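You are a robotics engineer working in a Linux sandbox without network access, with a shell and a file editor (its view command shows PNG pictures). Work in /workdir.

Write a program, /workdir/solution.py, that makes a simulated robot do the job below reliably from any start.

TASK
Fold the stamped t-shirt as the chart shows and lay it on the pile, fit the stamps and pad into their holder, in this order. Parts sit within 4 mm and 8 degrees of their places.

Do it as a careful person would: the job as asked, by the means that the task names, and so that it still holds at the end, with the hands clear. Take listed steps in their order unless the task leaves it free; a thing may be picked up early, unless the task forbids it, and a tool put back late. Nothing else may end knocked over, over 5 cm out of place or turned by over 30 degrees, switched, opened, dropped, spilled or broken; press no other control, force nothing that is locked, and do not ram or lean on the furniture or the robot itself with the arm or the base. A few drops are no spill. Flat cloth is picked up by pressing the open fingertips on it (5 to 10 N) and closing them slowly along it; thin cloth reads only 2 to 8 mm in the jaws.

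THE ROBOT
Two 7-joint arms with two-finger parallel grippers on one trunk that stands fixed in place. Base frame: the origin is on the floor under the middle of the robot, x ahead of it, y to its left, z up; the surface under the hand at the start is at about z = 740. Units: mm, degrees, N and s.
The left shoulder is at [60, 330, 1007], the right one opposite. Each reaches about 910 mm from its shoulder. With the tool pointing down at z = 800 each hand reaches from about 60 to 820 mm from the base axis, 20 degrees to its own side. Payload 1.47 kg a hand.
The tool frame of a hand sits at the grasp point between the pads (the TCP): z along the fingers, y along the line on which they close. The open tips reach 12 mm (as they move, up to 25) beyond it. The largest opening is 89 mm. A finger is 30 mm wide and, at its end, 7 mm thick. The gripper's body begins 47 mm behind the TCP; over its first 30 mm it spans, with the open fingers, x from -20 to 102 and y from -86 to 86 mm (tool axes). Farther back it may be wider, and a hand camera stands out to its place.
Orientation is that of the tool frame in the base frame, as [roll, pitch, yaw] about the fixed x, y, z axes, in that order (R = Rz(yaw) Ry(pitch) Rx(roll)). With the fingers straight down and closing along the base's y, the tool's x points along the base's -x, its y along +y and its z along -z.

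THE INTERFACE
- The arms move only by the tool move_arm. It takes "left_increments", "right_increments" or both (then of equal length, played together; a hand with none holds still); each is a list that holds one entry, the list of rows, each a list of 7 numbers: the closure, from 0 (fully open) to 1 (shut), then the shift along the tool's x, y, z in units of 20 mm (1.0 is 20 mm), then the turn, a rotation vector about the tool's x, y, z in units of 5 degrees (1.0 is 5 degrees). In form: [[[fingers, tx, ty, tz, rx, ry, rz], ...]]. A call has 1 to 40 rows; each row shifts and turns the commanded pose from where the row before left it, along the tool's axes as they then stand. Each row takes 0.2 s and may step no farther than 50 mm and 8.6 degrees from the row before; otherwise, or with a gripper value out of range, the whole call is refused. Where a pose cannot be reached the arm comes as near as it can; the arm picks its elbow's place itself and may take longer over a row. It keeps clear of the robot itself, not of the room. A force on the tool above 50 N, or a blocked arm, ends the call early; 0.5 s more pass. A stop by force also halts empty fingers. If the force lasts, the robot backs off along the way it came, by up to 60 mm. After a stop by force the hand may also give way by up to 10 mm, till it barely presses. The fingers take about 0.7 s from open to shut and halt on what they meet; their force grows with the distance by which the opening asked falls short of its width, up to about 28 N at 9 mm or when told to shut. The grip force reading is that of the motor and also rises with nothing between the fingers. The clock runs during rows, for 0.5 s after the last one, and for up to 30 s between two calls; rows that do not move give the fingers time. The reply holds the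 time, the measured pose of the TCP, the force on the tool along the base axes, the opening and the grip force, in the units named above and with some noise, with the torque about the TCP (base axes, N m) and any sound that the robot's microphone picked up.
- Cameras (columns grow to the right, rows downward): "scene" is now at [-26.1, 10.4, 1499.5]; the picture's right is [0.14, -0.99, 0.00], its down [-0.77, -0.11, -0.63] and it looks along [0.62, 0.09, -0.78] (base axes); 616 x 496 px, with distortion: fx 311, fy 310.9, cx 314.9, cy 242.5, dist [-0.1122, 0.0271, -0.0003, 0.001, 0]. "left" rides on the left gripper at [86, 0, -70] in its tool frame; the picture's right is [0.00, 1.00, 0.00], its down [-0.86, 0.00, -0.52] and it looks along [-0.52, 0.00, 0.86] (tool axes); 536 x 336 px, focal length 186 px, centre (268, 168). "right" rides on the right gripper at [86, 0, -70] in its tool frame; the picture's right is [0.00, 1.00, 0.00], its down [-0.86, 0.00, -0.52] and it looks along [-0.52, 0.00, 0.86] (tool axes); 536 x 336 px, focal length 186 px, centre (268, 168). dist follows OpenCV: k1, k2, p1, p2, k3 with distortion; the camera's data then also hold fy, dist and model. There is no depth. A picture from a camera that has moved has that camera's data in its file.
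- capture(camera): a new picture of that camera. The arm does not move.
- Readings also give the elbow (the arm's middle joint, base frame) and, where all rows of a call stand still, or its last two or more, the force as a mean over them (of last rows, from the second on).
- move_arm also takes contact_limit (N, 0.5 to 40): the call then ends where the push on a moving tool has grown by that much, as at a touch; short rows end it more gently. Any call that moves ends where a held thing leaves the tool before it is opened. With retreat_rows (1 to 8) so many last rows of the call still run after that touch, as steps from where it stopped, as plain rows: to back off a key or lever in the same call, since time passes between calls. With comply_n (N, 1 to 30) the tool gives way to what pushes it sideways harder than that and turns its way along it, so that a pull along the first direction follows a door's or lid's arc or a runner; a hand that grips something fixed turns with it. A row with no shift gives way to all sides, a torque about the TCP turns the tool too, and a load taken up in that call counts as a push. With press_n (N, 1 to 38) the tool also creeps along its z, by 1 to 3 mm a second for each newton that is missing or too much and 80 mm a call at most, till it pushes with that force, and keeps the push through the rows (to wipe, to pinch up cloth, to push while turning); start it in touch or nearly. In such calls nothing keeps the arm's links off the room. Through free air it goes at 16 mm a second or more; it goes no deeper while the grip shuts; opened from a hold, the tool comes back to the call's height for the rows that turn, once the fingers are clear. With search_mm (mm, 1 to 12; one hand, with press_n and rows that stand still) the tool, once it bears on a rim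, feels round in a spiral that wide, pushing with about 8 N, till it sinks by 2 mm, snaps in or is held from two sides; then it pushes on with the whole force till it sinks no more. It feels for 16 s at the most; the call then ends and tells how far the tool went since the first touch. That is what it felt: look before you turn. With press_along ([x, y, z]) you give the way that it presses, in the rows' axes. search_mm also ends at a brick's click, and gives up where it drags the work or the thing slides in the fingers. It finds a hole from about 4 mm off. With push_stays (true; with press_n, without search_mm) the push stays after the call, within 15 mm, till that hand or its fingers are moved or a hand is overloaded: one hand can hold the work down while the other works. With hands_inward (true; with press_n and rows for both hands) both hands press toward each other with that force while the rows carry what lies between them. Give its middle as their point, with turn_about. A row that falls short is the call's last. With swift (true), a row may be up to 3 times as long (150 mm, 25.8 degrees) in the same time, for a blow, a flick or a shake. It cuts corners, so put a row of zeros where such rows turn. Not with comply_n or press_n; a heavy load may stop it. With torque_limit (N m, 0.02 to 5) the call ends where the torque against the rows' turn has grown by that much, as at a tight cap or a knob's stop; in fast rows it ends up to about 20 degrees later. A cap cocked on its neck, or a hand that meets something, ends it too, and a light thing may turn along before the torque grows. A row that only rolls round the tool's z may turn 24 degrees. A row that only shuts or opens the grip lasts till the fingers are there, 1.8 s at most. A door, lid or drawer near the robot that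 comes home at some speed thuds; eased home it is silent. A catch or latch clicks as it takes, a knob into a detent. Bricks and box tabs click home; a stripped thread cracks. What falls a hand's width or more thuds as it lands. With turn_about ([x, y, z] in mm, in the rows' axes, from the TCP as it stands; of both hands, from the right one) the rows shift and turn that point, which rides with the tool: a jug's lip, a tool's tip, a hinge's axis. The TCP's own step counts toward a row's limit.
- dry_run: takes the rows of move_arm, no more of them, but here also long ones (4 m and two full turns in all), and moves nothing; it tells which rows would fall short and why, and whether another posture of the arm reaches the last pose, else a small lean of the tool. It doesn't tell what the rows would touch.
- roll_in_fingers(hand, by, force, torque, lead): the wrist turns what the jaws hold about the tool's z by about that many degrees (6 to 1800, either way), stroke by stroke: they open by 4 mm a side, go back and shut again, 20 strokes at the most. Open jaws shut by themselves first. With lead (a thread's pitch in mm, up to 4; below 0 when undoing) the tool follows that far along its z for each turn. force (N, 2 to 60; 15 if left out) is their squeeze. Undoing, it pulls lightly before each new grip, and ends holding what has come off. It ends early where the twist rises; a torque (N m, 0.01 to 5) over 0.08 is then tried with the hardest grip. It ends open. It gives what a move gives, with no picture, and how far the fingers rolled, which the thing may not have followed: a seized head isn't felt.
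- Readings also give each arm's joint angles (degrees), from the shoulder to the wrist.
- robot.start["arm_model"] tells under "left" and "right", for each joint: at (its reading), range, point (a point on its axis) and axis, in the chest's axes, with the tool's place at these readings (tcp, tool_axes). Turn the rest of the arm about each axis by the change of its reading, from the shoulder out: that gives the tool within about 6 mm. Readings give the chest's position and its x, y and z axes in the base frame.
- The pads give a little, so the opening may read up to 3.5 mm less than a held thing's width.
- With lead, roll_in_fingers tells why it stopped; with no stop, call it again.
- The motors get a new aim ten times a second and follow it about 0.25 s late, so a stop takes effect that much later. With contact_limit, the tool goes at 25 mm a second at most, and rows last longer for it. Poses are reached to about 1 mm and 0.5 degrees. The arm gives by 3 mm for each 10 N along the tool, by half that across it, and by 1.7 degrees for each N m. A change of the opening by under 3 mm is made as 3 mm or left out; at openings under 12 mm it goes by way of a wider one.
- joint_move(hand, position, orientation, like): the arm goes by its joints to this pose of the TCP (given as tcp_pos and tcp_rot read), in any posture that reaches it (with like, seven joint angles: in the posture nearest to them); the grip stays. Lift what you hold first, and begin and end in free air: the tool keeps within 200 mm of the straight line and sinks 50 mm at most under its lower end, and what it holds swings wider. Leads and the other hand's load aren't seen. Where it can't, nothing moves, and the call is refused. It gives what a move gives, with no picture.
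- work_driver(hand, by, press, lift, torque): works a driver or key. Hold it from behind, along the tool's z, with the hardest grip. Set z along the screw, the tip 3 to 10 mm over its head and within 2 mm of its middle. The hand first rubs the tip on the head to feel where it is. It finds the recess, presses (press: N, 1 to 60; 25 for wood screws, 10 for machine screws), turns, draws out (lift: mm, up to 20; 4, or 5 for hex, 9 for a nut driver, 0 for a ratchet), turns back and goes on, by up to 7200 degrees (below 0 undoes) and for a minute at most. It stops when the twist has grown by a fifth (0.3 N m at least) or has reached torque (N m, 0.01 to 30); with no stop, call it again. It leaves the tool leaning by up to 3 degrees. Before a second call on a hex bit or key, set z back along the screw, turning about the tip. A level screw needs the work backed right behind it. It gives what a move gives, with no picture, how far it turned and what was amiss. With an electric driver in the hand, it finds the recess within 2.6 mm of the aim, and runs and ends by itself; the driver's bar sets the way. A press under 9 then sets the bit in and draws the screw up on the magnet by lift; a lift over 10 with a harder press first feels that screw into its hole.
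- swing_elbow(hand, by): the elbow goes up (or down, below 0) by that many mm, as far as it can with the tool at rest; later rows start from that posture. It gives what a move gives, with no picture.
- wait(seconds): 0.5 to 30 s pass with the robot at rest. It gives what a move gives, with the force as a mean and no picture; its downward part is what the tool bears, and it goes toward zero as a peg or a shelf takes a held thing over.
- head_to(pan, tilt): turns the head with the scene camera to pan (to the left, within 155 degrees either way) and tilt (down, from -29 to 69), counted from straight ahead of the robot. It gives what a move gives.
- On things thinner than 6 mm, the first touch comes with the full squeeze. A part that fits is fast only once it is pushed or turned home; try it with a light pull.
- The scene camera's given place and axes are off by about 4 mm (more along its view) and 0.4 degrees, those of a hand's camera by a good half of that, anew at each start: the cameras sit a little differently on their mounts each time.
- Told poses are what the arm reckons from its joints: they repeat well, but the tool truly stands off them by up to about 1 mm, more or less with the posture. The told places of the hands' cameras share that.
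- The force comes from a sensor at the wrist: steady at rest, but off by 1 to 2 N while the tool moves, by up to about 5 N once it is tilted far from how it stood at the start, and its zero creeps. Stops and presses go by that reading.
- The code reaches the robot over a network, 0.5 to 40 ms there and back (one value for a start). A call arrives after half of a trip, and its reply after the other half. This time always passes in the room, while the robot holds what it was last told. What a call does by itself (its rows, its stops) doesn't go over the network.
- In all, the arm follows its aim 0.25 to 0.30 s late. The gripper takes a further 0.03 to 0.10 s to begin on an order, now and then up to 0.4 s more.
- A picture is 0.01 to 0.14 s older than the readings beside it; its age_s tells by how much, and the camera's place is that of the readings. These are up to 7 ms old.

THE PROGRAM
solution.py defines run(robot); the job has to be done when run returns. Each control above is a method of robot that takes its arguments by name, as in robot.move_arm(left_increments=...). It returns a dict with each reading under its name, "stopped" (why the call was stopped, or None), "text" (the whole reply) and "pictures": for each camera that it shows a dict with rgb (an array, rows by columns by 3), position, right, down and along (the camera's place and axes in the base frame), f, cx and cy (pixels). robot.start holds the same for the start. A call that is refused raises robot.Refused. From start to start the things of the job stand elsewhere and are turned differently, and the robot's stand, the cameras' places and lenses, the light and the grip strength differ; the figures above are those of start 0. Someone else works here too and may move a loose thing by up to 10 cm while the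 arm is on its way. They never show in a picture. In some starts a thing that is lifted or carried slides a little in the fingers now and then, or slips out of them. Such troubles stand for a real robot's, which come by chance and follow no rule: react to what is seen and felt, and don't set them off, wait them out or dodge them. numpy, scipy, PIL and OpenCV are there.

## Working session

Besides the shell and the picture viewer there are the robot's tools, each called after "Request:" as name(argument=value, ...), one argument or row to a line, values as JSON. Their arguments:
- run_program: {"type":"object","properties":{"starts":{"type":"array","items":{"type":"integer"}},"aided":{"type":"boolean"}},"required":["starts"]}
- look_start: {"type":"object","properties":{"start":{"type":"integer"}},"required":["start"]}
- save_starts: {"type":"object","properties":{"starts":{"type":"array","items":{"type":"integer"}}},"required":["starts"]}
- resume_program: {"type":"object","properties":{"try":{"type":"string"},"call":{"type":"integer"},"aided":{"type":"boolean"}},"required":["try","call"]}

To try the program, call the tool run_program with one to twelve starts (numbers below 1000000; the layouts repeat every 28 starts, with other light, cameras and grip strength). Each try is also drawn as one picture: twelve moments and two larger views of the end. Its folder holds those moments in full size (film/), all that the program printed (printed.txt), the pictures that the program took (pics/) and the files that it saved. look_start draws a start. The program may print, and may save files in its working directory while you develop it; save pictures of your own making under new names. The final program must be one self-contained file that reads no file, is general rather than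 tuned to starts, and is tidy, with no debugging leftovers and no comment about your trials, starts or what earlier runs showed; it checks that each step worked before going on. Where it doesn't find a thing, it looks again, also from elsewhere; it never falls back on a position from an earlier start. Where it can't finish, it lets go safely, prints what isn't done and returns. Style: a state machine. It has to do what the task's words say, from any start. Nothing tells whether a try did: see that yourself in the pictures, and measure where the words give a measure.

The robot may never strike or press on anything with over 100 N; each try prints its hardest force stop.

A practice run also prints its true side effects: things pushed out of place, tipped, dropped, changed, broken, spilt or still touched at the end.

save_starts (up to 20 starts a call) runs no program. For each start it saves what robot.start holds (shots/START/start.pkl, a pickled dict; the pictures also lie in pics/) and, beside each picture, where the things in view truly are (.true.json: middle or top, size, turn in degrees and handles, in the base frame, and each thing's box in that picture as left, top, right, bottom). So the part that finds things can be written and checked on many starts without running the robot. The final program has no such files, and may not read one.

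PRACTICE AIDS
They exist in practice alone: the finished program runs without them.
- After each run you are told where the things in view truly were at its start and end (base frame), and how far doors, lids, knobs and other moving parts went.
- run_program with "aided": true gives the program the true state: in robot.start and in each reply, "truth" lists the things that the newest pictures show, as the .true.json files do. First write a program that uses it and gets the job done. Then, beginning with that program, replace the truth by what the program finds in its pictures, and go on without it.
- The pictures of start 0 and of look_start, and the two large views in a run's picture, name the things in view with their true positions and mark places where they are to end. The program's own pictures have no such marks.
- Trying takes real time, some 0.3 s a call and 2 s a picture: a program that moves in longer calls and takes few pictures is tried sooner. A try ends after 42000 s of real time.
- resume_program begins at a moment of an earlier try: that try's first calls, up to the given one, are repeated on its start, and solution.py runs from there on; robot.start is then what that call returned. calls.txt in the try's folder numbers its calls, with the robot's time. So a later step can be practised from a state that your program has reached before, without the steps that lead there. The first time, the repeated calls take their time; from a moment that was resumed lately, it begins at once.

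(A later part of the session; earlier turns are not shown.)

```bash
cd /workdir && cat src/e_cloth.py src/f_scene.py
```

```text
# ---------------------------------------------------------------- seeing the shirt

@dataclass(frozen=True)
class Tip:
    """A corner of the cloth's outline. Its bulk is 0.5 on a straight edge and less the more it juts out."""
    point: np.ndarray
    way: np.ndarray
    bulk: float

    def inset(self, by):
        return self.point - by * self.way


class Cloth:
    """The shirt as the head sees it, taken to lie at one height."""

    def __init__(self, view, grid, z, allowed):
        self.grid = grid
        self.mask = largest(TopView(view, grid, z).cloth & allowed)
        if grid.area(self.mask) < 8000:
            raise Trouble('the shirt is not in sight')
        self.mask = grid.depth(self.mask) > max(0.8 * view.pixel_size(raised(self.middle, z)), grid.cell)
        self.soft = grid.blur(self.mask, 4)

    @property
    def points(self):
        return self.grid.xy[self.mask]

    @property
    def middle(self):
        return self.points.mean(axis=0)

    @property
    def outline(self):
        contour = max(cv2.findContours(np.uint8(self.mask), cv2.RETR_EXTERNAL, cv2.CHAIN_APPROX_NONE)[0], key=len)
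        return self.grid.xy[contour[:, 0, 1], contour[:, 0, 0]]

    def covers(self, xy):
        return self.grid.read(self.soft, xy)

    def tips(self):
        outline, points, tips = self.outline, self.points, []
        bulks = self.grid.read(self.grid.blur(self.mask, 20), outline)
        while bulks.min() < 0.42:
            point = outline[bulks.argmin()]
            body = points[np.linalg.norm(points - point, axis=1) < 50].mean(axis=0)
            tips.append(Tip(point, unit(point - body), bulks.min()))
            bulks[np.linalg.norm(outline - point, axis=1) < 45] = 1
        return tips

    def match(self, points, normals, guess, span, turn):
        """Lays edges onto the outline. Gives their frame and the share of them that was found."""
        for blur in (14, 4):
            soft = self.grid.blur(self.mask, blur)

            def scores(frame, shifts):
                inner, outer = (self.grid.read(soft, frame.at(points + side * normals) + shifts[:, None])
                                for side in (-2.5 * blur, 2.5 * blur))
                return (inner - outer).mean(axis=1)

            guess, score = search(scores, guess, span, turn, max(blur, span / 6), 150)
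            span, turn = 12, 4
        return guess, score

    def hem(self, guess=None):
        """The shirt's frame, with its origin in the middle of the hem, if that is near and it and both sides lie open."""
        corners = rectangle(220, HEM_WIDTH) + [110, 0]
        points, normals = edge_samples(corners, 20)
        points, normals = points[normals[:, 0] < 0.5], normals[normals[:, 0] < 0.5]
        guesses = [guess] if guess else [
            Frame((one.point + other.point) / 2, bearing(one.point - other.point) - 90)
            for one, other in itertools.permutations(self.tips(), 2) if 260 < length(one.point - other.point) < 340]
        guesses = [frame for frame in guesses
                   if abs(wrap(frame.angle)) < 45 and self.covers(frame.at([(60, 0), (160, 0)])).min() > 0.5]
        frame, score = max((self.match(points, normals, frame, 24, 9) for frame in guesses),
                           key=lambda result: result[1], default=(None, 0))
        return frame if score > 0.72 else None

    def edges(self, frame, places):
        """Where the cloth ends to the left and to the right of a frame's axis, at these places along it."""
        along, across = frame.local(self.points).T
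        rows = [across[np.abs(along - place) < 6] for place in places]
        if min(len(row) for row in rows) == 0:
            raise Trouble('the shirt does not lie as it was laid')
        return np.array([(row.max(), row.min()) for row in rows]).T

    def ends(self, frame, half):
        """Where the cloth begins and ends along a frame's axis, within this distance of it."""
        far, near = self.edges(frame.shifted((0, 0), -90), np.linspace(-half, half, 7))
        return np.median(near), np.median(far)

    def centred(self, frame, places):
        """The frame, laid onto the cloth's middle line as it runs at these places along it."""
        slope, offset = np.polyfit(places, self.edges(frame, places).mean(axis=0), 1)
        return frame.shifted((0, offset), math.degrees(math.atan(slope)))

    def packet(self, guess):
        """The frame of a folded shirt near a guess, and its length and width."""
        places = np.linspace(-85, 75, 9)
        frame = self.centred(self.match(*edge_samples(PILE.outline, 12), guess, 45, 12)[0], places)
        (left, right), (near, far) = self.edges(frame, places), self.ends(frame, 65)
        return frame.shifted(((near + far) / 2, 0)), np.array([far - near, np.median(left - right)])

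    def corner(self, frame, way, depth, among=True):
        """The point, in a frame, that lies farthest along a way while it is this deep inside the cloth."""
        local = frame.local(self.grid.xy[(self.grid.depth(self.mask) >= depth) & among])
        return local[(local @ way).argmax()] if len(local) else None

    def outside(self, outline, margin):
        """The area of cloth that sticks out beyond an outline."""
        return self.grid.area(self.mask & ~self.grid.fill(outline, margin))

    def missing(self, outline):
        """The area within an outline that the cloth leaves bare."""
        return self.grid.area(self.grid.fill(outline) & ~self.mask)


# ---------------------------------------------------------------- where everything is

ZONE_HALF = 275.0


class Scene:
    """Finds the things of the job and keeps track of them."""

    def __init__(self, arms, eyes):
        self.arms, self.eyes = arms, eyes
        self.table = self.lane = self.heap = self.holder = self.pile = self.cover = None
        self.parts, self.fitted, self.homes = {}, set(), {}
        self.clues = {}

    # -- looking

    def overview(self, y):
        self.arms.rest(*HANDS)
        return self.eyes.look_toward(np.array([500.0, y]))

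    def close_view(self, target, distance, roll=None, hand=None):
        """A picture from the nearer hand, with its wrist rolled about as given or as it is."""
        hand = hand or min(HANDS, key=lambda hand: length(target - SHOULDER[hand]))
        roll = roll or np.clip(twist(hand, self.arms.pose(hand)), 90, 270)
        for farther, turn in itertools.product((0, 60, 160), (0, -30, 30, -60, 60, -90, 90)):
            pose = looking(hand, target, distance + farther, azimuth(hand, target) + roll + turn)
            if self.table.allows(hand, pose):
                self.arms.rest(OTHER[hand])
                self.arms.travel({hand: pose})
                return self.eyes.look(hand)
        raise Trouble('a place could not be looked at')

    def table_grid(self, cell):
        front, left = self.table.front, self.table.left
        return Grid((front - 80, left - TABLE_WIDTH), (front + 640, left + 460), cell)

    # -- the first survey

    def survey(self):
        for y in (-80, -300, 100):
            view = self.overview(y)
            self.table = find_table(view)
            if self.table:
                self.arms.clearance = self.table.chart_gap
                self.arms.resting[RIGHT][1] = max(self.table.left - TABLE_WIDTH + 165, -730)
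                view = self.overview(y)
                self.table = find_table(view) or self.table
                self.holder = find_holder(view, self.table_grid(4.0))
            if self.holder:
                break
        else:
            raise Trouble('the table with the chart and the holder was not found')
        self.survey_pile(view)
        self.holder = self.true_camera(self.holder, view)
        self.lane = self.best_lane()
        self.heap = self.shirt(self.eyes.renewed(view), TABLE + 10).outline[::4]
        self.find_parts(self.eyes.renewed(view))

    def best_lane(self):
        """The y along which the shirt is spread: clear of the pile, and farther left where that gives it more room."""
        table = self.table
        least = max(-60 if 280 < table.front < 375 else 0, self.pile.outline[:, 1].max() + ZONE_HALF + 10)
        return min(np.minimum(least + np.arange(0, 70, 10), table.left - 235),
                   key=lambda lane: lane + 4 * max(table.front + SHIRT_LENGTH - table.room_for_shirt(lane), 0))

    def survey_pile(self, overview):
        from_head = rough = find_pile(overview, self.table_grid(4.0))
        for y in (self.table.left - 1080, self.table.left - 880):
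            spot = np.array([self.table.front + 230, y])
            rough = rough or find_pile(self.close_view(raised(spot, TABLE), 430, 180), Grid.around(spot, 330, 3.0))
        if not rough:
            raise Trouble('the pile was not found')
        sightings = [(overview, from_head)] if from_head else []
        for roll in (90, 270):
            view = self.close_view(rough.top, 330, roll, RIGHT)
            rough = find_pile(view, Grid.around(rough.frame.origin, 200, 2.0))
            if not rough:
                raise Trouble('the pile was lost from sight')
            sightings.append((view, rough))
        agreeing = [(view, seen) for view, seen in sightings if length(seen.top - rough.top) < 30]
        self.pile = self.eyes.calibrate(agreeing, 0.5)

    def true_camera(self, item, overview=None, hand=None):
        """Looks at a thing from two opposite sides, which shows how the hand's camera sits on its mount."""
        sightings = [(overview, item)] if overview else []
        for roll in (270, 90):
            view = self.close_view(item.top, 245 if item.shape is HOLDER else 175, roll, hand)
            item, score = fit(view, item, 22, 4)
            if score < 0.3:
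                raise Trouble(f'the {item.shape.name} was lost from sight')
            sightings.append((view, item))
        for view, item in sightings[-2:]:
            self.eyes.gauge(view, item)
        return self.eyes.calibrate(sightings, 1.5)

    # -- finding what is missing

    def lose(self, shape, xy):
        """Notes that the holder or a part is not where it should be, and where to look for it first."""
        self.clues[shape] = xy
        self.parts.pop(shape, None)
        self.fitted.discard(shape)

    def find_lost(self):
        if HOLDER in self.clues:
            self.find_holder()
        if len(self.parts) < len(PARTS):
            self.find_parts()

    def find_holder(self):
        clue = self.clues[HOLDER]
        rough = (find_holder(self.close_view(raised(clue, TABLE), 380), Grid.around(clue, 250, 3.0), self.fitted)
                 or find_holder(self.overview(clue[1]), self.table_grid(4.0), self.fitted))
        if not rough:
            raise Trouble('the holder was not found')
        self.clues[HOLDER] = rough.frame.origin
        self.sight_holder(rough)
        del self.clues[HOLDER]

    def small_things(self, overview):
        """Where something small stands on the table, on the holder's side of the pile."""
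        grid = self.table_grid(3.0)
        top = TopView(overview, grid, TABLE + 14)
        ahead, aside = np.moveaxis(self.table.chart.local(grid.xy), -1, 0)
        inside = (grid.depth(grid.fill(self.table.outline)) > 12) & (grid.xy[..., 1] > self.home(self.pile).top[1] + 150)
        inside &= (ahead < -20) | (np.abs(aside) > self.table.chart_width / 2 + 30)
        things = inside & top.seen & ~top.green & ~grid.grown(top.cloth & ~top.wood, 6)
        things &= ~grid.fill(overview.silhouette(self.holder, top.z), 10)
        things &= ~grid.grown(grid.depth(things) > 42, 55)
        return sorted(spots_of(grid, things, 8), key=lambda spot: length(spot - self.holder.frame.origin))

    def labels_about(self, xy):
        return labels_near(self.close_view(raised(xy, TABLE + 26), 280), xy, TABLE, 200)

    def likely_spots(self, overview):
        """Places to look for parts: near where they were lost, where the head sees something, then everywhere."""
        for shape in [shape for shape in PARTS if shape in self.clues]:
            yield from self.labels_about(self.clues.pop(shape))
        yield from self.small_things(overview or self.overview(self.holder.top[1]))
        yield from self.labels_about(self.holder.frame.origin)
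        for y, ahead in itertools.product((150, 420, 690, -150), (90, 260, 420)):
            with contextlib.suppress(Trouble):
                yield from self.labels_about(np.array([self.table.front + ahead, self.table.left - y]))

    def find_parts(self, overview=None):
        for spot in self.likely_spots(overview):
            if self.unknown(spot):
                view = self.close_view(raised(spot, TABLE + 26), 170)
                for label in labels_near(view, spot, TABLE, 45)[:1]:
                    item = self.unknown(label) and self.name_part(view, label)
                    from_head, score = fit(overview, item, 8, 0) if item and overview else (None, 0)
                    if score > 0.3:
                        self.eyes.calibrate([(overview, from_head), (view, item)], 0.6)
            if len(self.parts) == len(PARTS):
                break

    def unknown(self, xy):
        return all(length(xy - item.frame.origin) > 22 for item in self.parts.values())

    def name_part(self, view, label):
        """Tells which part bears a label and notes it; None if it is no part."""
        on_holder, foot = view.carry_to(label, TABLE + 26, self.holder.top[2] + 22), TABLE
        if gap_to(self.holder.outline, [on_holder]) < 0:
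            label, foot = on_holder, self.holder.top[2] - 4
        fits = identify(view, label, [shape for shape in PARTS if shape not in self.fitted], foot)
        item, score = max(fits, key=lambda result: result[1] + 0.02 * (result[0].shape not in self.parts))
        return self.update(item) if is_part(item, score) else None

    # -- keeping track

    def sight_holder(self, guess):
        view = self.close_view(guess.top, 245)
        holder, score = fit(view, guess, 18, 6, self.fitted)
        if score < 0.3:
            self.lose(HOLDER, guess.frame.origin)
            raise Trouble('the holder is not where it was')
        self.update(holder)
        return view

    def check_wells(self):
        """Finds the holder anew and checks that the fitted parts are still in their wells."""
        view = self.sight_holder(self.holder)
        labels = labels_near(view, self.holder.frame.origin, self.holder.top[2] - WELL_DEPTH, 110)
        for shape in list(self.fitted):
            place = self.well(shape).frame.origin
            if all(length(label - place) > 9 for label in labels):
                self.lose(shape, place)
                raise Trouble(f'the {shape.name} is not in its well')

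    def sight_pile(self):
        """Finds the pile near its last place, by its print or by that of the shirt that lies on it."""
        view = self.close_view(self.pile.top, 340, hand=RIGHT)
        grid = Grid.around(self.pile.frame.origin, 240, 2.0)
        seen = find_pile(view, grid, STACK_HEIGHT if self.cover else PILE.height)
        if seen:
            self.pile = replace(seen, frame=seen.frame.shifted(*self.cover)) if self.cover else seen
        elif self.cover:
            raise Trouble('the pile is not where it was')
        else:
            self.survey_pile(self.overview(self.pile.top[1]))
        return self.pile

    def sight_stack(self):
        """Notes where the pile lies under the shirt's print. Tells whether the shirt lies square on the pile."""
        pile, grid = self.pile.frame, Grid.around(self.pile.frame.origin, 200, 2.0)
        view = self.close_view(self.pile.top, 340, hand=RIGHT)
        seen = find_pile(view, grid, STACK_HEIGHT)
        if not seen:
            raise Trouble('the print does not show on the pile')
        self.cover = (seen.frame.local(pile.origin), pile.angle - seen.frame.angle)
        shirt = Cloth(view, grid, TABLE + STACK_HEIGHT, np.True_)
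        return seen.frame.near(pile, 50, 12) and shirt.outside(self.pile.outline, 15) < 300

    def home(self, item):
        """Where the holder or the pile stood before the robot moved it."""
        return self.homes.get(item.shape, item)

    def well(self, shape):
        """A part as it sits in its well."""
        return Item(shape, self.holder.frame.shifted(shape.well), self.holder.top[2] - WELL_DEPTH)

    def update(self, item):
        if item.shape is HOLDER:
            self.holder = item
            self.parts.update({shape: self.well(shape) for shape in self.fitted})
        else:
            self.parts = {shape: other for shape, other in self.parts.items()
                          if shape in self.fitted or length(other.frame.origin - item.frame.origin) > 22}
            self.parts[item.shape] = item
        return item

    def obstacles(self, item):
        """The outlines of the rigid things that the fingers must miss when they hold this one."""
        others = [other.outline for other in self.parts.values() if other.shape is not item.shape]
        return others + ([self.holder.outline] if item.shape is not HOLDER and item.foot == TABLE else [])

    def relief(self, item):
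        """How high the things stand that a carried thing has to pass over, on the room's grid."""
        known = ROOM.fill(self.table.outline, 70) | self.table.spare
        things = [(other.outline, other.top[2] - TABLE) for other in (self.holder, *self.parts.values())
                  if other.shape is not item.shape]
        things += [(outline, 75) for outline in (self.pile.outline, self.heap) if outline is not None]
        return np.max([45 * ~known] + [height * ROOM.fill(outline, 10) for outline, height in things], axis=0)

    def in_zone(self, xy):
        return (xy[..., 1] < self.lane + ZONE_HALF) & (xy[..., 0] < self.table.front + 500)

    def shirt(self, view, z, grid=None):
        """The shirt on the table, apart from the pile."""
        grid = grid or self.table_grid(2.5)
        pile = grid.fill(view.silhouette(self.pile, z), 16)
        return Cloth(view, grid, z, self.table.bare(grid) & ~pile)
```

```bash
cd /workdir && cat src/g_carry.py src/g_pile.py
```

```text
# ---------------------------------------------------------------- carrying rigid things

GRIP_HEIGHT, RIM_HEIGHT = 11.0, 9.3
CARRY_HEIGHT = 9.0
NUDGES = [radius * heading(angle) for radius, first in ((1.6, 0), (2.6, 45), (3.6, 0)) for angle in range(first, 360, 90)]
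SHUT_TIPS = raised(rectangle(30, 14), 0)
FINGER_FOOT = np.array([(x, y) for x in (-15, 0, 15) for y in (0, 11)])


@dataclass(frozen=True)
class Hold:
    """How a hand holds a thing: the closing line in the thing's frame, and the lean about that line."""
    hand: str
    closing: float
    width: float
    middle: tuple
    lean: float

    def pose(self, item, opening=None):
        yaw = item.frame.angle + self.closing - 90
        height = item.foot + (RIM_HEIGHT if item.shape is HOLDER else GRIP_HEIGHT)
        height += 15 * abs(math.sin(math.radians(self.lean)))
        tips = Pose(raised(item.frame.at(self.middle), height), yaw, self.lean * heading(yaw), opening)
        return replace(tips, point=tips.at((0, 0, tips_short(self.width))))

    def fingers(self, item):
        frame = item.frame.shifted(self.middle, self.closing - 90)
        return frame.at(np.vstack([(FINGER_FOOT + [0, self.width / 2]) * [1, side] for side in (1, -1)]))


class Carrier:
    """Picks up stamps, pad and holder and sets them down."""

    def __init__(self, arms, eyes, scene):
        self.arms, self.eyes, self.scene = arms, eyes, scene

    def finger_room(self, hold, item):
        return min((gap_to(outline, hold.fingers(item)) for outline in self.scene.obstacles(item)), default=20)

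    def cost(self, hold, item):
        pose = hold.pose(item)
        gap = self.finger_room(hold, item) if self.scene.table.allows(hold.hand, pose) else 0
        if gap < 0.5:
            return math.inf
        gap = gap if self.scene.heap is None else min(gap, gap_to(self.scene.heap, hold.fingers(item)))
        return 2 * max(12 - gap, 0) + 0.4 * abs(hold.lean) + 0.1 * max(240 - span(hold.hand, pose.point), 0)

    def plan(self, item, goal, period):
        """The best hold for bringing a thing to a goal that may be turned by steps of a period, or None."""
        goals = [replace(goal, frame=goal.frame.shifted((0, 0), turn)) for turn in range(0, 360, period)]
        best = (math.inf, None)
        for lean, hand, (closing, width, middle), flip in itertools.product(
                (0, -8, 8, -16, 16, -24), HANDS, item.shape.grips, (0, 180)):
            hold = Hold(hand, closing + flip, width, middle, lean)
            cost = self.cost(hold, item) if 0.8 * abs(lean) < best[0] else math.inf
            for turned in goals if cost < best[0] else ():
                roll = abs(twist(hand, hold.pose(item)) - twist(hand, hold.pose(turned)))
                total = cost + self.cost(hold, turned) + 0.01 * roll
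                if total < best[0]:
                    best = (total, (hold, turned))
        return best[1]

    def free_places(self, item, barred=np.False_):
        """Free places for a thing, on the green table before the one beside it, and the nearest first."""
        scene = self.scene
        green = ROOM.depth(ROOM.fill(scene.table.outline)) > 8
        free = (green & scene.table.bare(ROOM) | scene.table.spare) & ~barred
        taken = scene.obstacles(replace(item, foot=TABLE)) + [scene.pile.outline]
        taken += [] if scene.heap is None else [scene.heap]
        for outline in taken + ([] if item.shape is HOLDER else [scene.home(scene.holder).outline]):
            free &= ~ROOM.fill(outline, 28)
        depth, spots = ROOM.depth(free), ROOM.xy[::4, ::4].reshape(-1, 2)
        places = []
        for angle in (0, 90) if item.shape is HOLDER else (item.frame.angle,):
            rim = Frame(np.zeros(2), angle).at(np.vstack([edge_samples(item.shape.outline, 20)[0], item.shape.outline]))
            places += [Item(item.shape, Frame(spot, angle))
                       for spot in spots[ROOM.read(depth, spots[:, None] + rim).min(axis=1) > 4]]
        return sorted(places, key=lambda place: length(place.top - item.top) + 400 * (place.top[1] > scene.table.left))

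    def carry_to_any(self, item, places):
        """Carries a thing to the first of some places for which there is a hold. Tells whether there was one."""
        for place in places[::3][:30]:
            plan = self.plan(item, place, 180 if item.shape is HOLDER else 90)
            if plan:
                self.carry(item, *plan)
                return True
        return False

    def set_aside(self, item, barred):
        """Carries a thing out of a barred area, if it can to a place from which one hand can bring it where it belongs."""
        home = self.scene.home(self.scene.holder).frame.shifted(item.shape.well or (0, 0))
        places = self.free_places(item, barred)
        for ends, reach in (((item.frame, home), 725), ((item.frame, home), 770), ((item.frame,), 770)):
            hands = [hand for hand in HANDS if all(span(hand, end.origin) < 770 for end in ends)]
            if self.carry_to_any(item, [place for place in places if any(span(hand, place.top) < reach for hand in hands)]):
                return
        self.relay(item)

    def relay(self, item):
        """Carries a thing to a place where either hand can take it anew."""
        if not self.carry_to_any(item, [place for place in self.free_places(item) if length(place.top - item.top) > 100
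                                        and all(span(hand, place.top) < 700 for hand in HANDS)]):
            raise Trouble(f'there is no free place for the {item.shape.name}')

    def bring(self, item, goal):
        """Carries a thing to its goal, or else to a place from which it can be brought there."""
        plan = self.plan(item, goal, item.shape.period)
        if plan:
            self.carry(item, *plan)
        else:
            self.relay(item)

    @staticmethod
    def hover(hold, item, opening=None):
        """The pose from which the hand's camera sees a thing or a well."""
        pose = hold.pose(item, opening)
        return replace(pose, point=pose.at((-45, 0, -150 if item.shape is HOLDER else -60)))

    def sight(self, hand, item):
        """Finds a thing in the hand's picture, about where it was."""
        view, scene = self.eyes.look(hand), self.scene
        if item.shape is HOLDER:
            seen, score = fit(view, item, 14, 5)
            if score > 0.3:
                return scene.update(seen)
        for label in labels_near(view, item.frame.origin, item.foot, 20)[:1] if item.shape is not HOLDER else ():
            seen, score = identify(view, label, [shape for shape in PARTS if shape not in scene.fitted], item.foot)[0]
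            if is_part(seen, score + 0.1 * (seen.shape is item.shape)) and scene.update(seen).shape is item.shape:
                turn = wrap(seen.frame.angle - item.frame.angle, item.shape.period) * (item.shape is not ROUND)
                return scene.update(replace(seen, frame=Frame(seen.frame.origin, item.frame.angle + turn)))
        scene.lose(item.shape, item.frame.origin)
        raise Trouble(f'the {item.shape.name} is not where it was')

    def approach(self, hold, item, opening):
        arms, hand = self.arms, hold.hand
        arms.rest(OTHER[hand])
        if not self.eyes.trued(hand) and item.foot == TABLE:
            with contextlib.suppress(Trouble):
                self.scene.true_camera(item, hand=hand)
        arms.travel({hand: self.hover(hold, item, opening)})
        seen = self.sight(hand, item)
        if not seen.frame.near(item.frame, 15, 15):
            raise Trouble(f'the {item.shape.name} has been moved')
        return seen

    def check_grip(self, hold, item):
        if not -4.5 < self.arms.opening(hold.hand) - hold.width < 2.5:
            raise Trouble(f'the {item.shape.name} is not squarely in the fingers')

    def carry(self, item, hold, goal):
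        arms, scene, hand = self.arms, self.scene, hold.hand
        spare = np.clip(self.finger_room(hold, item), 3.5, 6.5 if item.shape is HOLDER else 9)
        opening = min(hold.width + 2 * spare, FULL_OPENING)
        item = self.approach(hold, item, opening)
        if item.shape is HOLDER:
            scene.homes.setdefault(HOLDER, item)
        try:
            pose = hold.pose(item, opening)
            arms.move({hand: [pose.lifted(45), pose.lifted(22), pose.lifted(22)]})
            arms.move({hand: [pose]}, contact_limit=8)
            arms.grip(hand, 0)
            self.check_grip(hold, item)
            self.skim(hold, item, hold.pose(goal), 45 if goal.foot > TABLE else 0)
            down = self.insert(hold, goal) if goal.foot > TABLE else self.lower(hand, hold.pose(goal), CARRY_HEIGHT) < 2.5
            arms.grip(hand, min(hold.width + 8, FULL_OPENING))
            arms.lift_off(hand, 35)
        except Trouble:
            scene.lose(item.shape, arms.pose(hand).point[:2])
            raise
        if goal.foot > TABLE and down:
            scene.fitted.add(item.shape)
            scene.update(scene.well(item.shape))
        else:
            arms.move({hand: [self.hover(hold, goal, FULL_OPENING)]})
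            self.sight(hand, goal if goal.foot == TABLE else replace(goal, foot=goal.foot + WELL_DEPTH / 2))

    def skim(self, hold, item, goal, short=0):
        """Carries a thing to above a goal, or so far short of it that the camera sees the goal.

        The thing stays just clear of the table and of what stands on it, so that it cannot fall far.
        """
        hand, relief, held = hold.hand, self.scene.relief(item), hold.pose(item)
        level = held.point[2] - item.foot + TABLE
        hull = cv2.convexHull(np.float32(np.vstack([item.outline, hold.fingers(item)])))[:, 0]
        hull = Frame(held.point[:2], held.yaw).local(hull)
        corners = self.arms.way_to(hand, goal.moved(raised(short * heading(goal.yaw), level - goal.point[2])), level)[:-1]
        poses = corners[:1]
        for last, following in zip(corners, corners[1:]):
            count = 1 + int(max(length(following.point - last.point) / 28, abs(following.yaw - last.yaw) / 7))
            poses += [Arms.between(hand, last, following, (k + 1) / count, True) for k in range(count)]
        heights = [relief[ROOM.fill(Frame(pose.point[:2], pose.yaw).at(hull))].max() for pose in poses]
        self.arms.move({hand: [Pose(raised(pose.point[:2], level + height + CARRY_HEIGHT), pose.yaw, hold.lean * heading(pose.yaw))
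                               for pose, height in zip(poses, ndimage.maximum_filter1d(heights, 3))]}, step=36)
        self.check_grip(hold, item)

    def lower(self, hand, pose, start):
        """Lowers the held thing from a height until it stands. Tells by how much the hand stayed above the pose."""
        self.arms.move({hand: [pose.lifted(start)] * 2}, step=20)
        self.arms.follow({hand: [pose.lifted(-5)]}, step=4, contact_limit=3.5)
        if self.arms.opening(hand) < 15:
            raise Trouble('the held thing slipped out')
        return self.arms.pose(hand).point[2] - pose.point[2]

    def insert(self, hold, goal):
        """Lowers the held part into its well, feeling round for it if need be. Tells whether it surely went down."""
        scene, hand = self.scene, hold.hand
        holder, score = fit(self.eyes.look(hand), scene.holder, 4, 2, scene.fitted, 0.2)
        if score > 0.3:
            turn = goal.frame.angle - scene.holder.frame.angle
            goal = replace(goal, frame=scene.update(holder).frame.shifted(goal.shape.well, turn))
        pose = hold.pose(goal)
        self.skim(hold, goal, pose)
        first = short = self.lower(hand, pose, WELL_DEPTH + 12)
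        for nudge in [*NUDGES, np.zeros(2)]:
            if short < max(first - 6, WELL_DEPTH - 3):
                break
            self.arms.move({hand: [self.arms.pose(hand).lifted(2.5)]})
            short = self.lower(hand, pose.moved(pose.axes[:, :2] @ nudge * [1, 1, 0]), first + 2.5)
        return short < 2.5

    def feel_seat(self, item):
        """Touches a part that lies on the holder, to learn how high it stands. Tells whether it is in its well."""
        arms, well = self.arms, self.scene.well(item.shape)
        hand = min(HANDS, key=lambda hand: length(item.top - SHOULDER[hand]))
        poses = [stretched(hand, Pose(item.top, azimuth(hand, item.top) + 180 + turn, opening=0))
                 for turn in sorted(range(-160, 161, 40), key=abs)]
        arms.rest(OTHER[hand])
        arms.travel({hand: max(poses, key=lambda pose: self.scene.table.allows(hand, pose.lifted(-14))).lifted(18)})
        touched = arms.touch_down(hand, 32, 3)
        foot = arms.pose(hand).at(SHUT_TIPS)[:, 2].min() - item.shape.height
        arms.move({hand: [arms.pose(hand).lifted(30), arms.pose(hand).lifted(40, opening=FULL_OPENING)]}, step=15)
        if not touched:
            self.scene.lose(item.shape, item.frame.origin)
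            raise Trouble(f'the {item.shape.name} is not where it was')
        self.scene.update(replace(item, foot=foot))
        return foot < well.foot + 2.5 and length(item.frame.origin - well.frame.origin) < 6


# ---------------------------------------------------------------- sliding the pile

CURVE = 0.09
AMPLE_GAP = 30.0
EASY_X = 470.0


@dataclass(frozen=True)
class Pusher:
    """Open fingers against a side of the pile, leaning clear of what lies on it.

    The side is the angle of its normal in the pile's frame. A flip of 180 has the camera over the pile.
    The fingers come down and go up at a gap from that side.
    """
    hand: str
    side: float
    flip: float
    lean: float
    gap: float

    def pose(self, pile, off=0.0):
        face, half = pile.shifted((0, 0), self.side), abs(PILE.outline[0] @ heading(self.side))
        spot = raised(face.at((half + 13.5 + off * self.gap, 0)), TABLE + 5 + 0.2 * self.lean)
        tips = Pose(spot, face.angle + 180 + self.flip, -self.lean * face.u, FULL_OPENING)
        return replace(tips, point=tips.at((0, 0, tips_short(FULL_OPENING))))


def course(pile, goal, side):
    """The frames through which a push from one side takes the pile toward a goal, curving by CURVE degrees a mm at most."""
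    face = goal.shifted((0, 0), side)
    distance, aside = face.local(pile.origin)
    first = wrap(pile.angle - goal.angle)
    turn = np.clip(-first, -CURVE * distance, CURVE * distance)
    spare = CURVE * distance - abs(turn)
    bulge = np.clip(6 * (bearing((distance, aside)) - first - turn / 2), -spare, spare)
    shares = np.linspace(0, 1, 2 + int(distance / 22))
    angles = first + shares * (turn + bulge * (1 - shares))
    drifts = np.append(0, np.cumsum(np.tan(np.radians(angles[1:] + angles[:-1]) / 2))) * distance * shares[1]
    return [Frame(face.at((distance * (1 - share), aside - drift)), goal.angle + angle)
            for share, drift, angle in zip(shares, drifts, angles)]


class Slider:
    """Draws the bare pile by its top, and pushes it by its sides once the shirt lies on it."""

    def __init__(self, arms, scene):
        self.arms, self.scene = arms, scene
        self.failed = []

    def drawing(self, goal):
        """The poses that draw the pile to a goal, turning it on the near part of the table and as far as the wrist can."""
        start, plans = self.scene.pile.frame, []
        shortest, way = wrap(goal.angle - start.angle), goal.origin - start.origin
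        middle = start.origin + way * ([0.9, 0.25] if way[0] < 0 else [0.2, 0.4])
        turned = goal.origin - unit(goal.origin - middle) * min(50, 0.3 * length(way))
        points = raised([start.origin, middle, turned, goal.origin], TABLE + PILE.height - tips_short(FULL_OPENING))
        for turn, share, roll in itertools.product(
                (shortest, shortest - math.copysign(360, shortest)), (1, 0.5, 0), range(15, 350, 15)):
            yaws = azimuth(RIGHT, start.origin) + roll + share * (turn + np.clip(turn, -6, 6)) * np.array([0, 0, 1, 1])
            if all(12 < yaw - azimuth(RIGHT, point) < 348 for point, yaw in zip(points, yaws)):
                poses = [squarely(RIGHT, Pose(point, yaw, opening=FULL_OPENING)) for point, yaw in zip(points, yaws)]
                if all(self.scene.table.allows(RIGHT, pose) and pose.lean @ heading(pose.yaw) < 20 for pose in poses):
                    cost = 3 * abs(wrap(shortest - share * turn)) + abs(share * turn) + 0.05 * abs(roll - 180)
                    plans.append((cost + sum(length(pose.lean) for pose in poses), poses))
        if not plans:
            raise Trouble('the pile is out of reach')
        return min(plans, key=lambda plan: plan[0])[1]

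    def draw(self, goal):
        """Presses the open fingers on the pile and draws it toward a goal."""
        arms, scene = self.arms, self.scene
        poses = self.drawing(goal)
        scene.homes.setdefault(PILE, scene.pile)
        arms.rest(LEFT)
        arms.travel({RIGHT: poses[0].lifted(14)})
        if not arms.touch_down(RIGHT, 26, 4):
            raise Trouble('the fingers missed the pile')
        sunk = arms.pose(RIGHT).point[2] - poses[0].point[2]
        arms.follow({RIGHT: [pose.lifted(sunk) for pose in [poses[0]] * 3 + poses + [poses[-1]]]},
                    step=18, turn=6, press_n=8)
        reached = arms.pose(RIGHT)
        scene.pile = Item(PILE, Frame(reached.point[:2], scene.pile.frame.angle + reached.yaw - poses[0].yaw))
        arms.lift_off(RIGHT, 60)

    def pusher(self, hand, side, frames):
        """The pusher that can follow one side of the pile through these frames, or None."""
        for (lean, gap), flip in itertools.product(((12, AMPLE_GAP), (25, AMPLE_GAP), (16, 16), (4, 18)), (0, 180)):
            pusher = Pusher(hand, side, flip, lean, gap)
            if any(pusher == other and frames[0].near(frame, 30, 12) for other, frame in self.failed):
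                continue
            poses = [pusher.pose(frames[0], 1), pusher.pose(frames[-1], 1), *map(pusher.pose, frames[2::3])]
            if (all(self.scene.table.allows(hand, pose) for pose in poses)
                    and np.ptp([twist(hand, pose) for pose in poses]) < 200):
                return pusher
        return None

    def stays_clear(self, frames, doubt):
        """Whether the pile stays well on the table, off the chart and off what was set aside."""
        table = self.scene.table
        gaps = [table.chart_gap(raised(frame.at(edge_samples(PILE.outline, 40)[0]), TABLE)) for frame in frames]
        return (min(gaps) >= min(gaps[0], 22 + doubt) and frames[-1].origin[1] < self.scene.lane + 50 - doubt
                and all(frame.origin[0] > table.front + 60 + doubt for frame in frames[1:]))

    @staticmethod
    def strokes(pile, home):
        """What might be done next: the side that each hand takes, and the frames that the pile goes through."""
        wanted = wrap(home.angle - pile.angle)
        turns = np.array([wanted, wanted - 20, wanted + 20, -70, -45, 45, 70])
        under_right_arm = min(azimuth(RIGHT, pile.origin) + 159, 162)
        for side in range(0, 360, 90):
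            facing = (pile.angle + side) % 360
            for turn in np.unique(np.clip(facing + turns, 42, under_right_arm) - facing):
                if 42 < facing < under_right_arm and abs(turn) > 12:
                    yield ({LEFT: side, RIGHT: side + 180},
                           [pile.shifted((0, 0), step) for step in np.linspace(0, turn, 2 + int(abs(turn) / 6))])
            for share, turn in ((1, 0), (0.75, 0), (0.5, 0), (1, -12), (1, 12)):
                if abs(wanted + turn) < 30 and home.shifted((0, 0), side + turn).local(pile.origin)[0] > 8:
                    frames = course(pile, home.shifted((0, 0), turn), side)
                    yield {RIGHT: side}, frames[:1 + math.ceil(share * (len(frames) - 1))]
            for distance in (50, 110, 180):
                yield {RIGHT: side}, course(pile, pile.shifted(-distance * heading(side)), side)

    def next_stroke(self, home):
        """The first stroke of the shortest series that brings the pile home, or None if none is worth making.

        A later stroke counts only if it could also be made with the pile a little off its planned place.
        """
        def misfit(frame):
            """How badly the pile is placed, and about how many strokes would mend that."""
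            off, turn = length(frame.origin - home.origin), abs(wrap(frame.angle - home.angle))
            worth = math.hypot(off, 1.8 * turn) / 12
            return (100 + turn, 2.5 + turn / 45) if turn > 28 else (worth, min(worth, 1 + worth / 25))

        order, seen = itertools.count(), set()
        queue, best = [(0, next(order), 0, None, {}, [self.scene.pile.frame])], (math.inf, None)
        while queue and len(seen) < 200 and queue[0][0] < best[0]:
            _, _, count, first, sides, frames = heapq.heappop(queue)
            pile, doubt = frames[-1], 12 if first else 0
            key = (*np.round(pile.origin / 12), round(pile.angle % 360 / 6))
            if key in seen or sides and not self.stays_clear(frames, doubt):
                continue
            doubtful = [Frame(frame.origin + [math.copysign(doubt, frame.origin[0] - EASY_X), 0], frame.angle)
                        for frame in frames]
            pushers = {hand: self.pusher(hand, side, doubtful) for hand, side in sides.items()}
            if all(pushers.values()):
                seen.add(key)
                count += 1.5 * any(pusher.gap < AMPLE_GAP for pusher in pushers.values())
                first = first or pushers and (pushers, frames)
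                best = min(best, (count + misfit(pile)[0], first), key=lambda result: result[0])
                for sides, frames in self.strokes(pile, home):
                    heapq.heappush(queue, (count + 1 + misfit(frames[-1])[1], next(order), count + 1, first, sides, frames))
        return best[1]

    def shove(self, pushers, frames):
        """Sets the fingers down beside the pile, takes it through these frames and lifts them off."""
        arms, first, last = self.arms, frames[0], frames[-1]
        arms.rest(*(hand for hand in HANDS if hand not in pushers))
        try:
            arms.travel({hand: pusher.pose(first, 1).lifted(70) for hand, pusher in pushers.items()}, TABLE + 150)
            arms.move({hand: [pusher.pose(first, 1)] for hand, pusher in pushers.items()}, step=25)
            self.scene.pile = Item(PILE, last)
            arms.move({hand: [pusher.pose(first, off) for off in (0.67, 0.33, 0.13)] + [*map(pusher.pose, frames)]
                       + [pusher.pose(last, off) for off in (0, 0.5, 1)] + [pusher.pose(last, 1).lifted(70)]
                       for hand, pusher in pushers.items()}, step=25)
        except Trouble:
            self.failed += [(pusher, first) for pusher in pushers.values()]
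            raise
```

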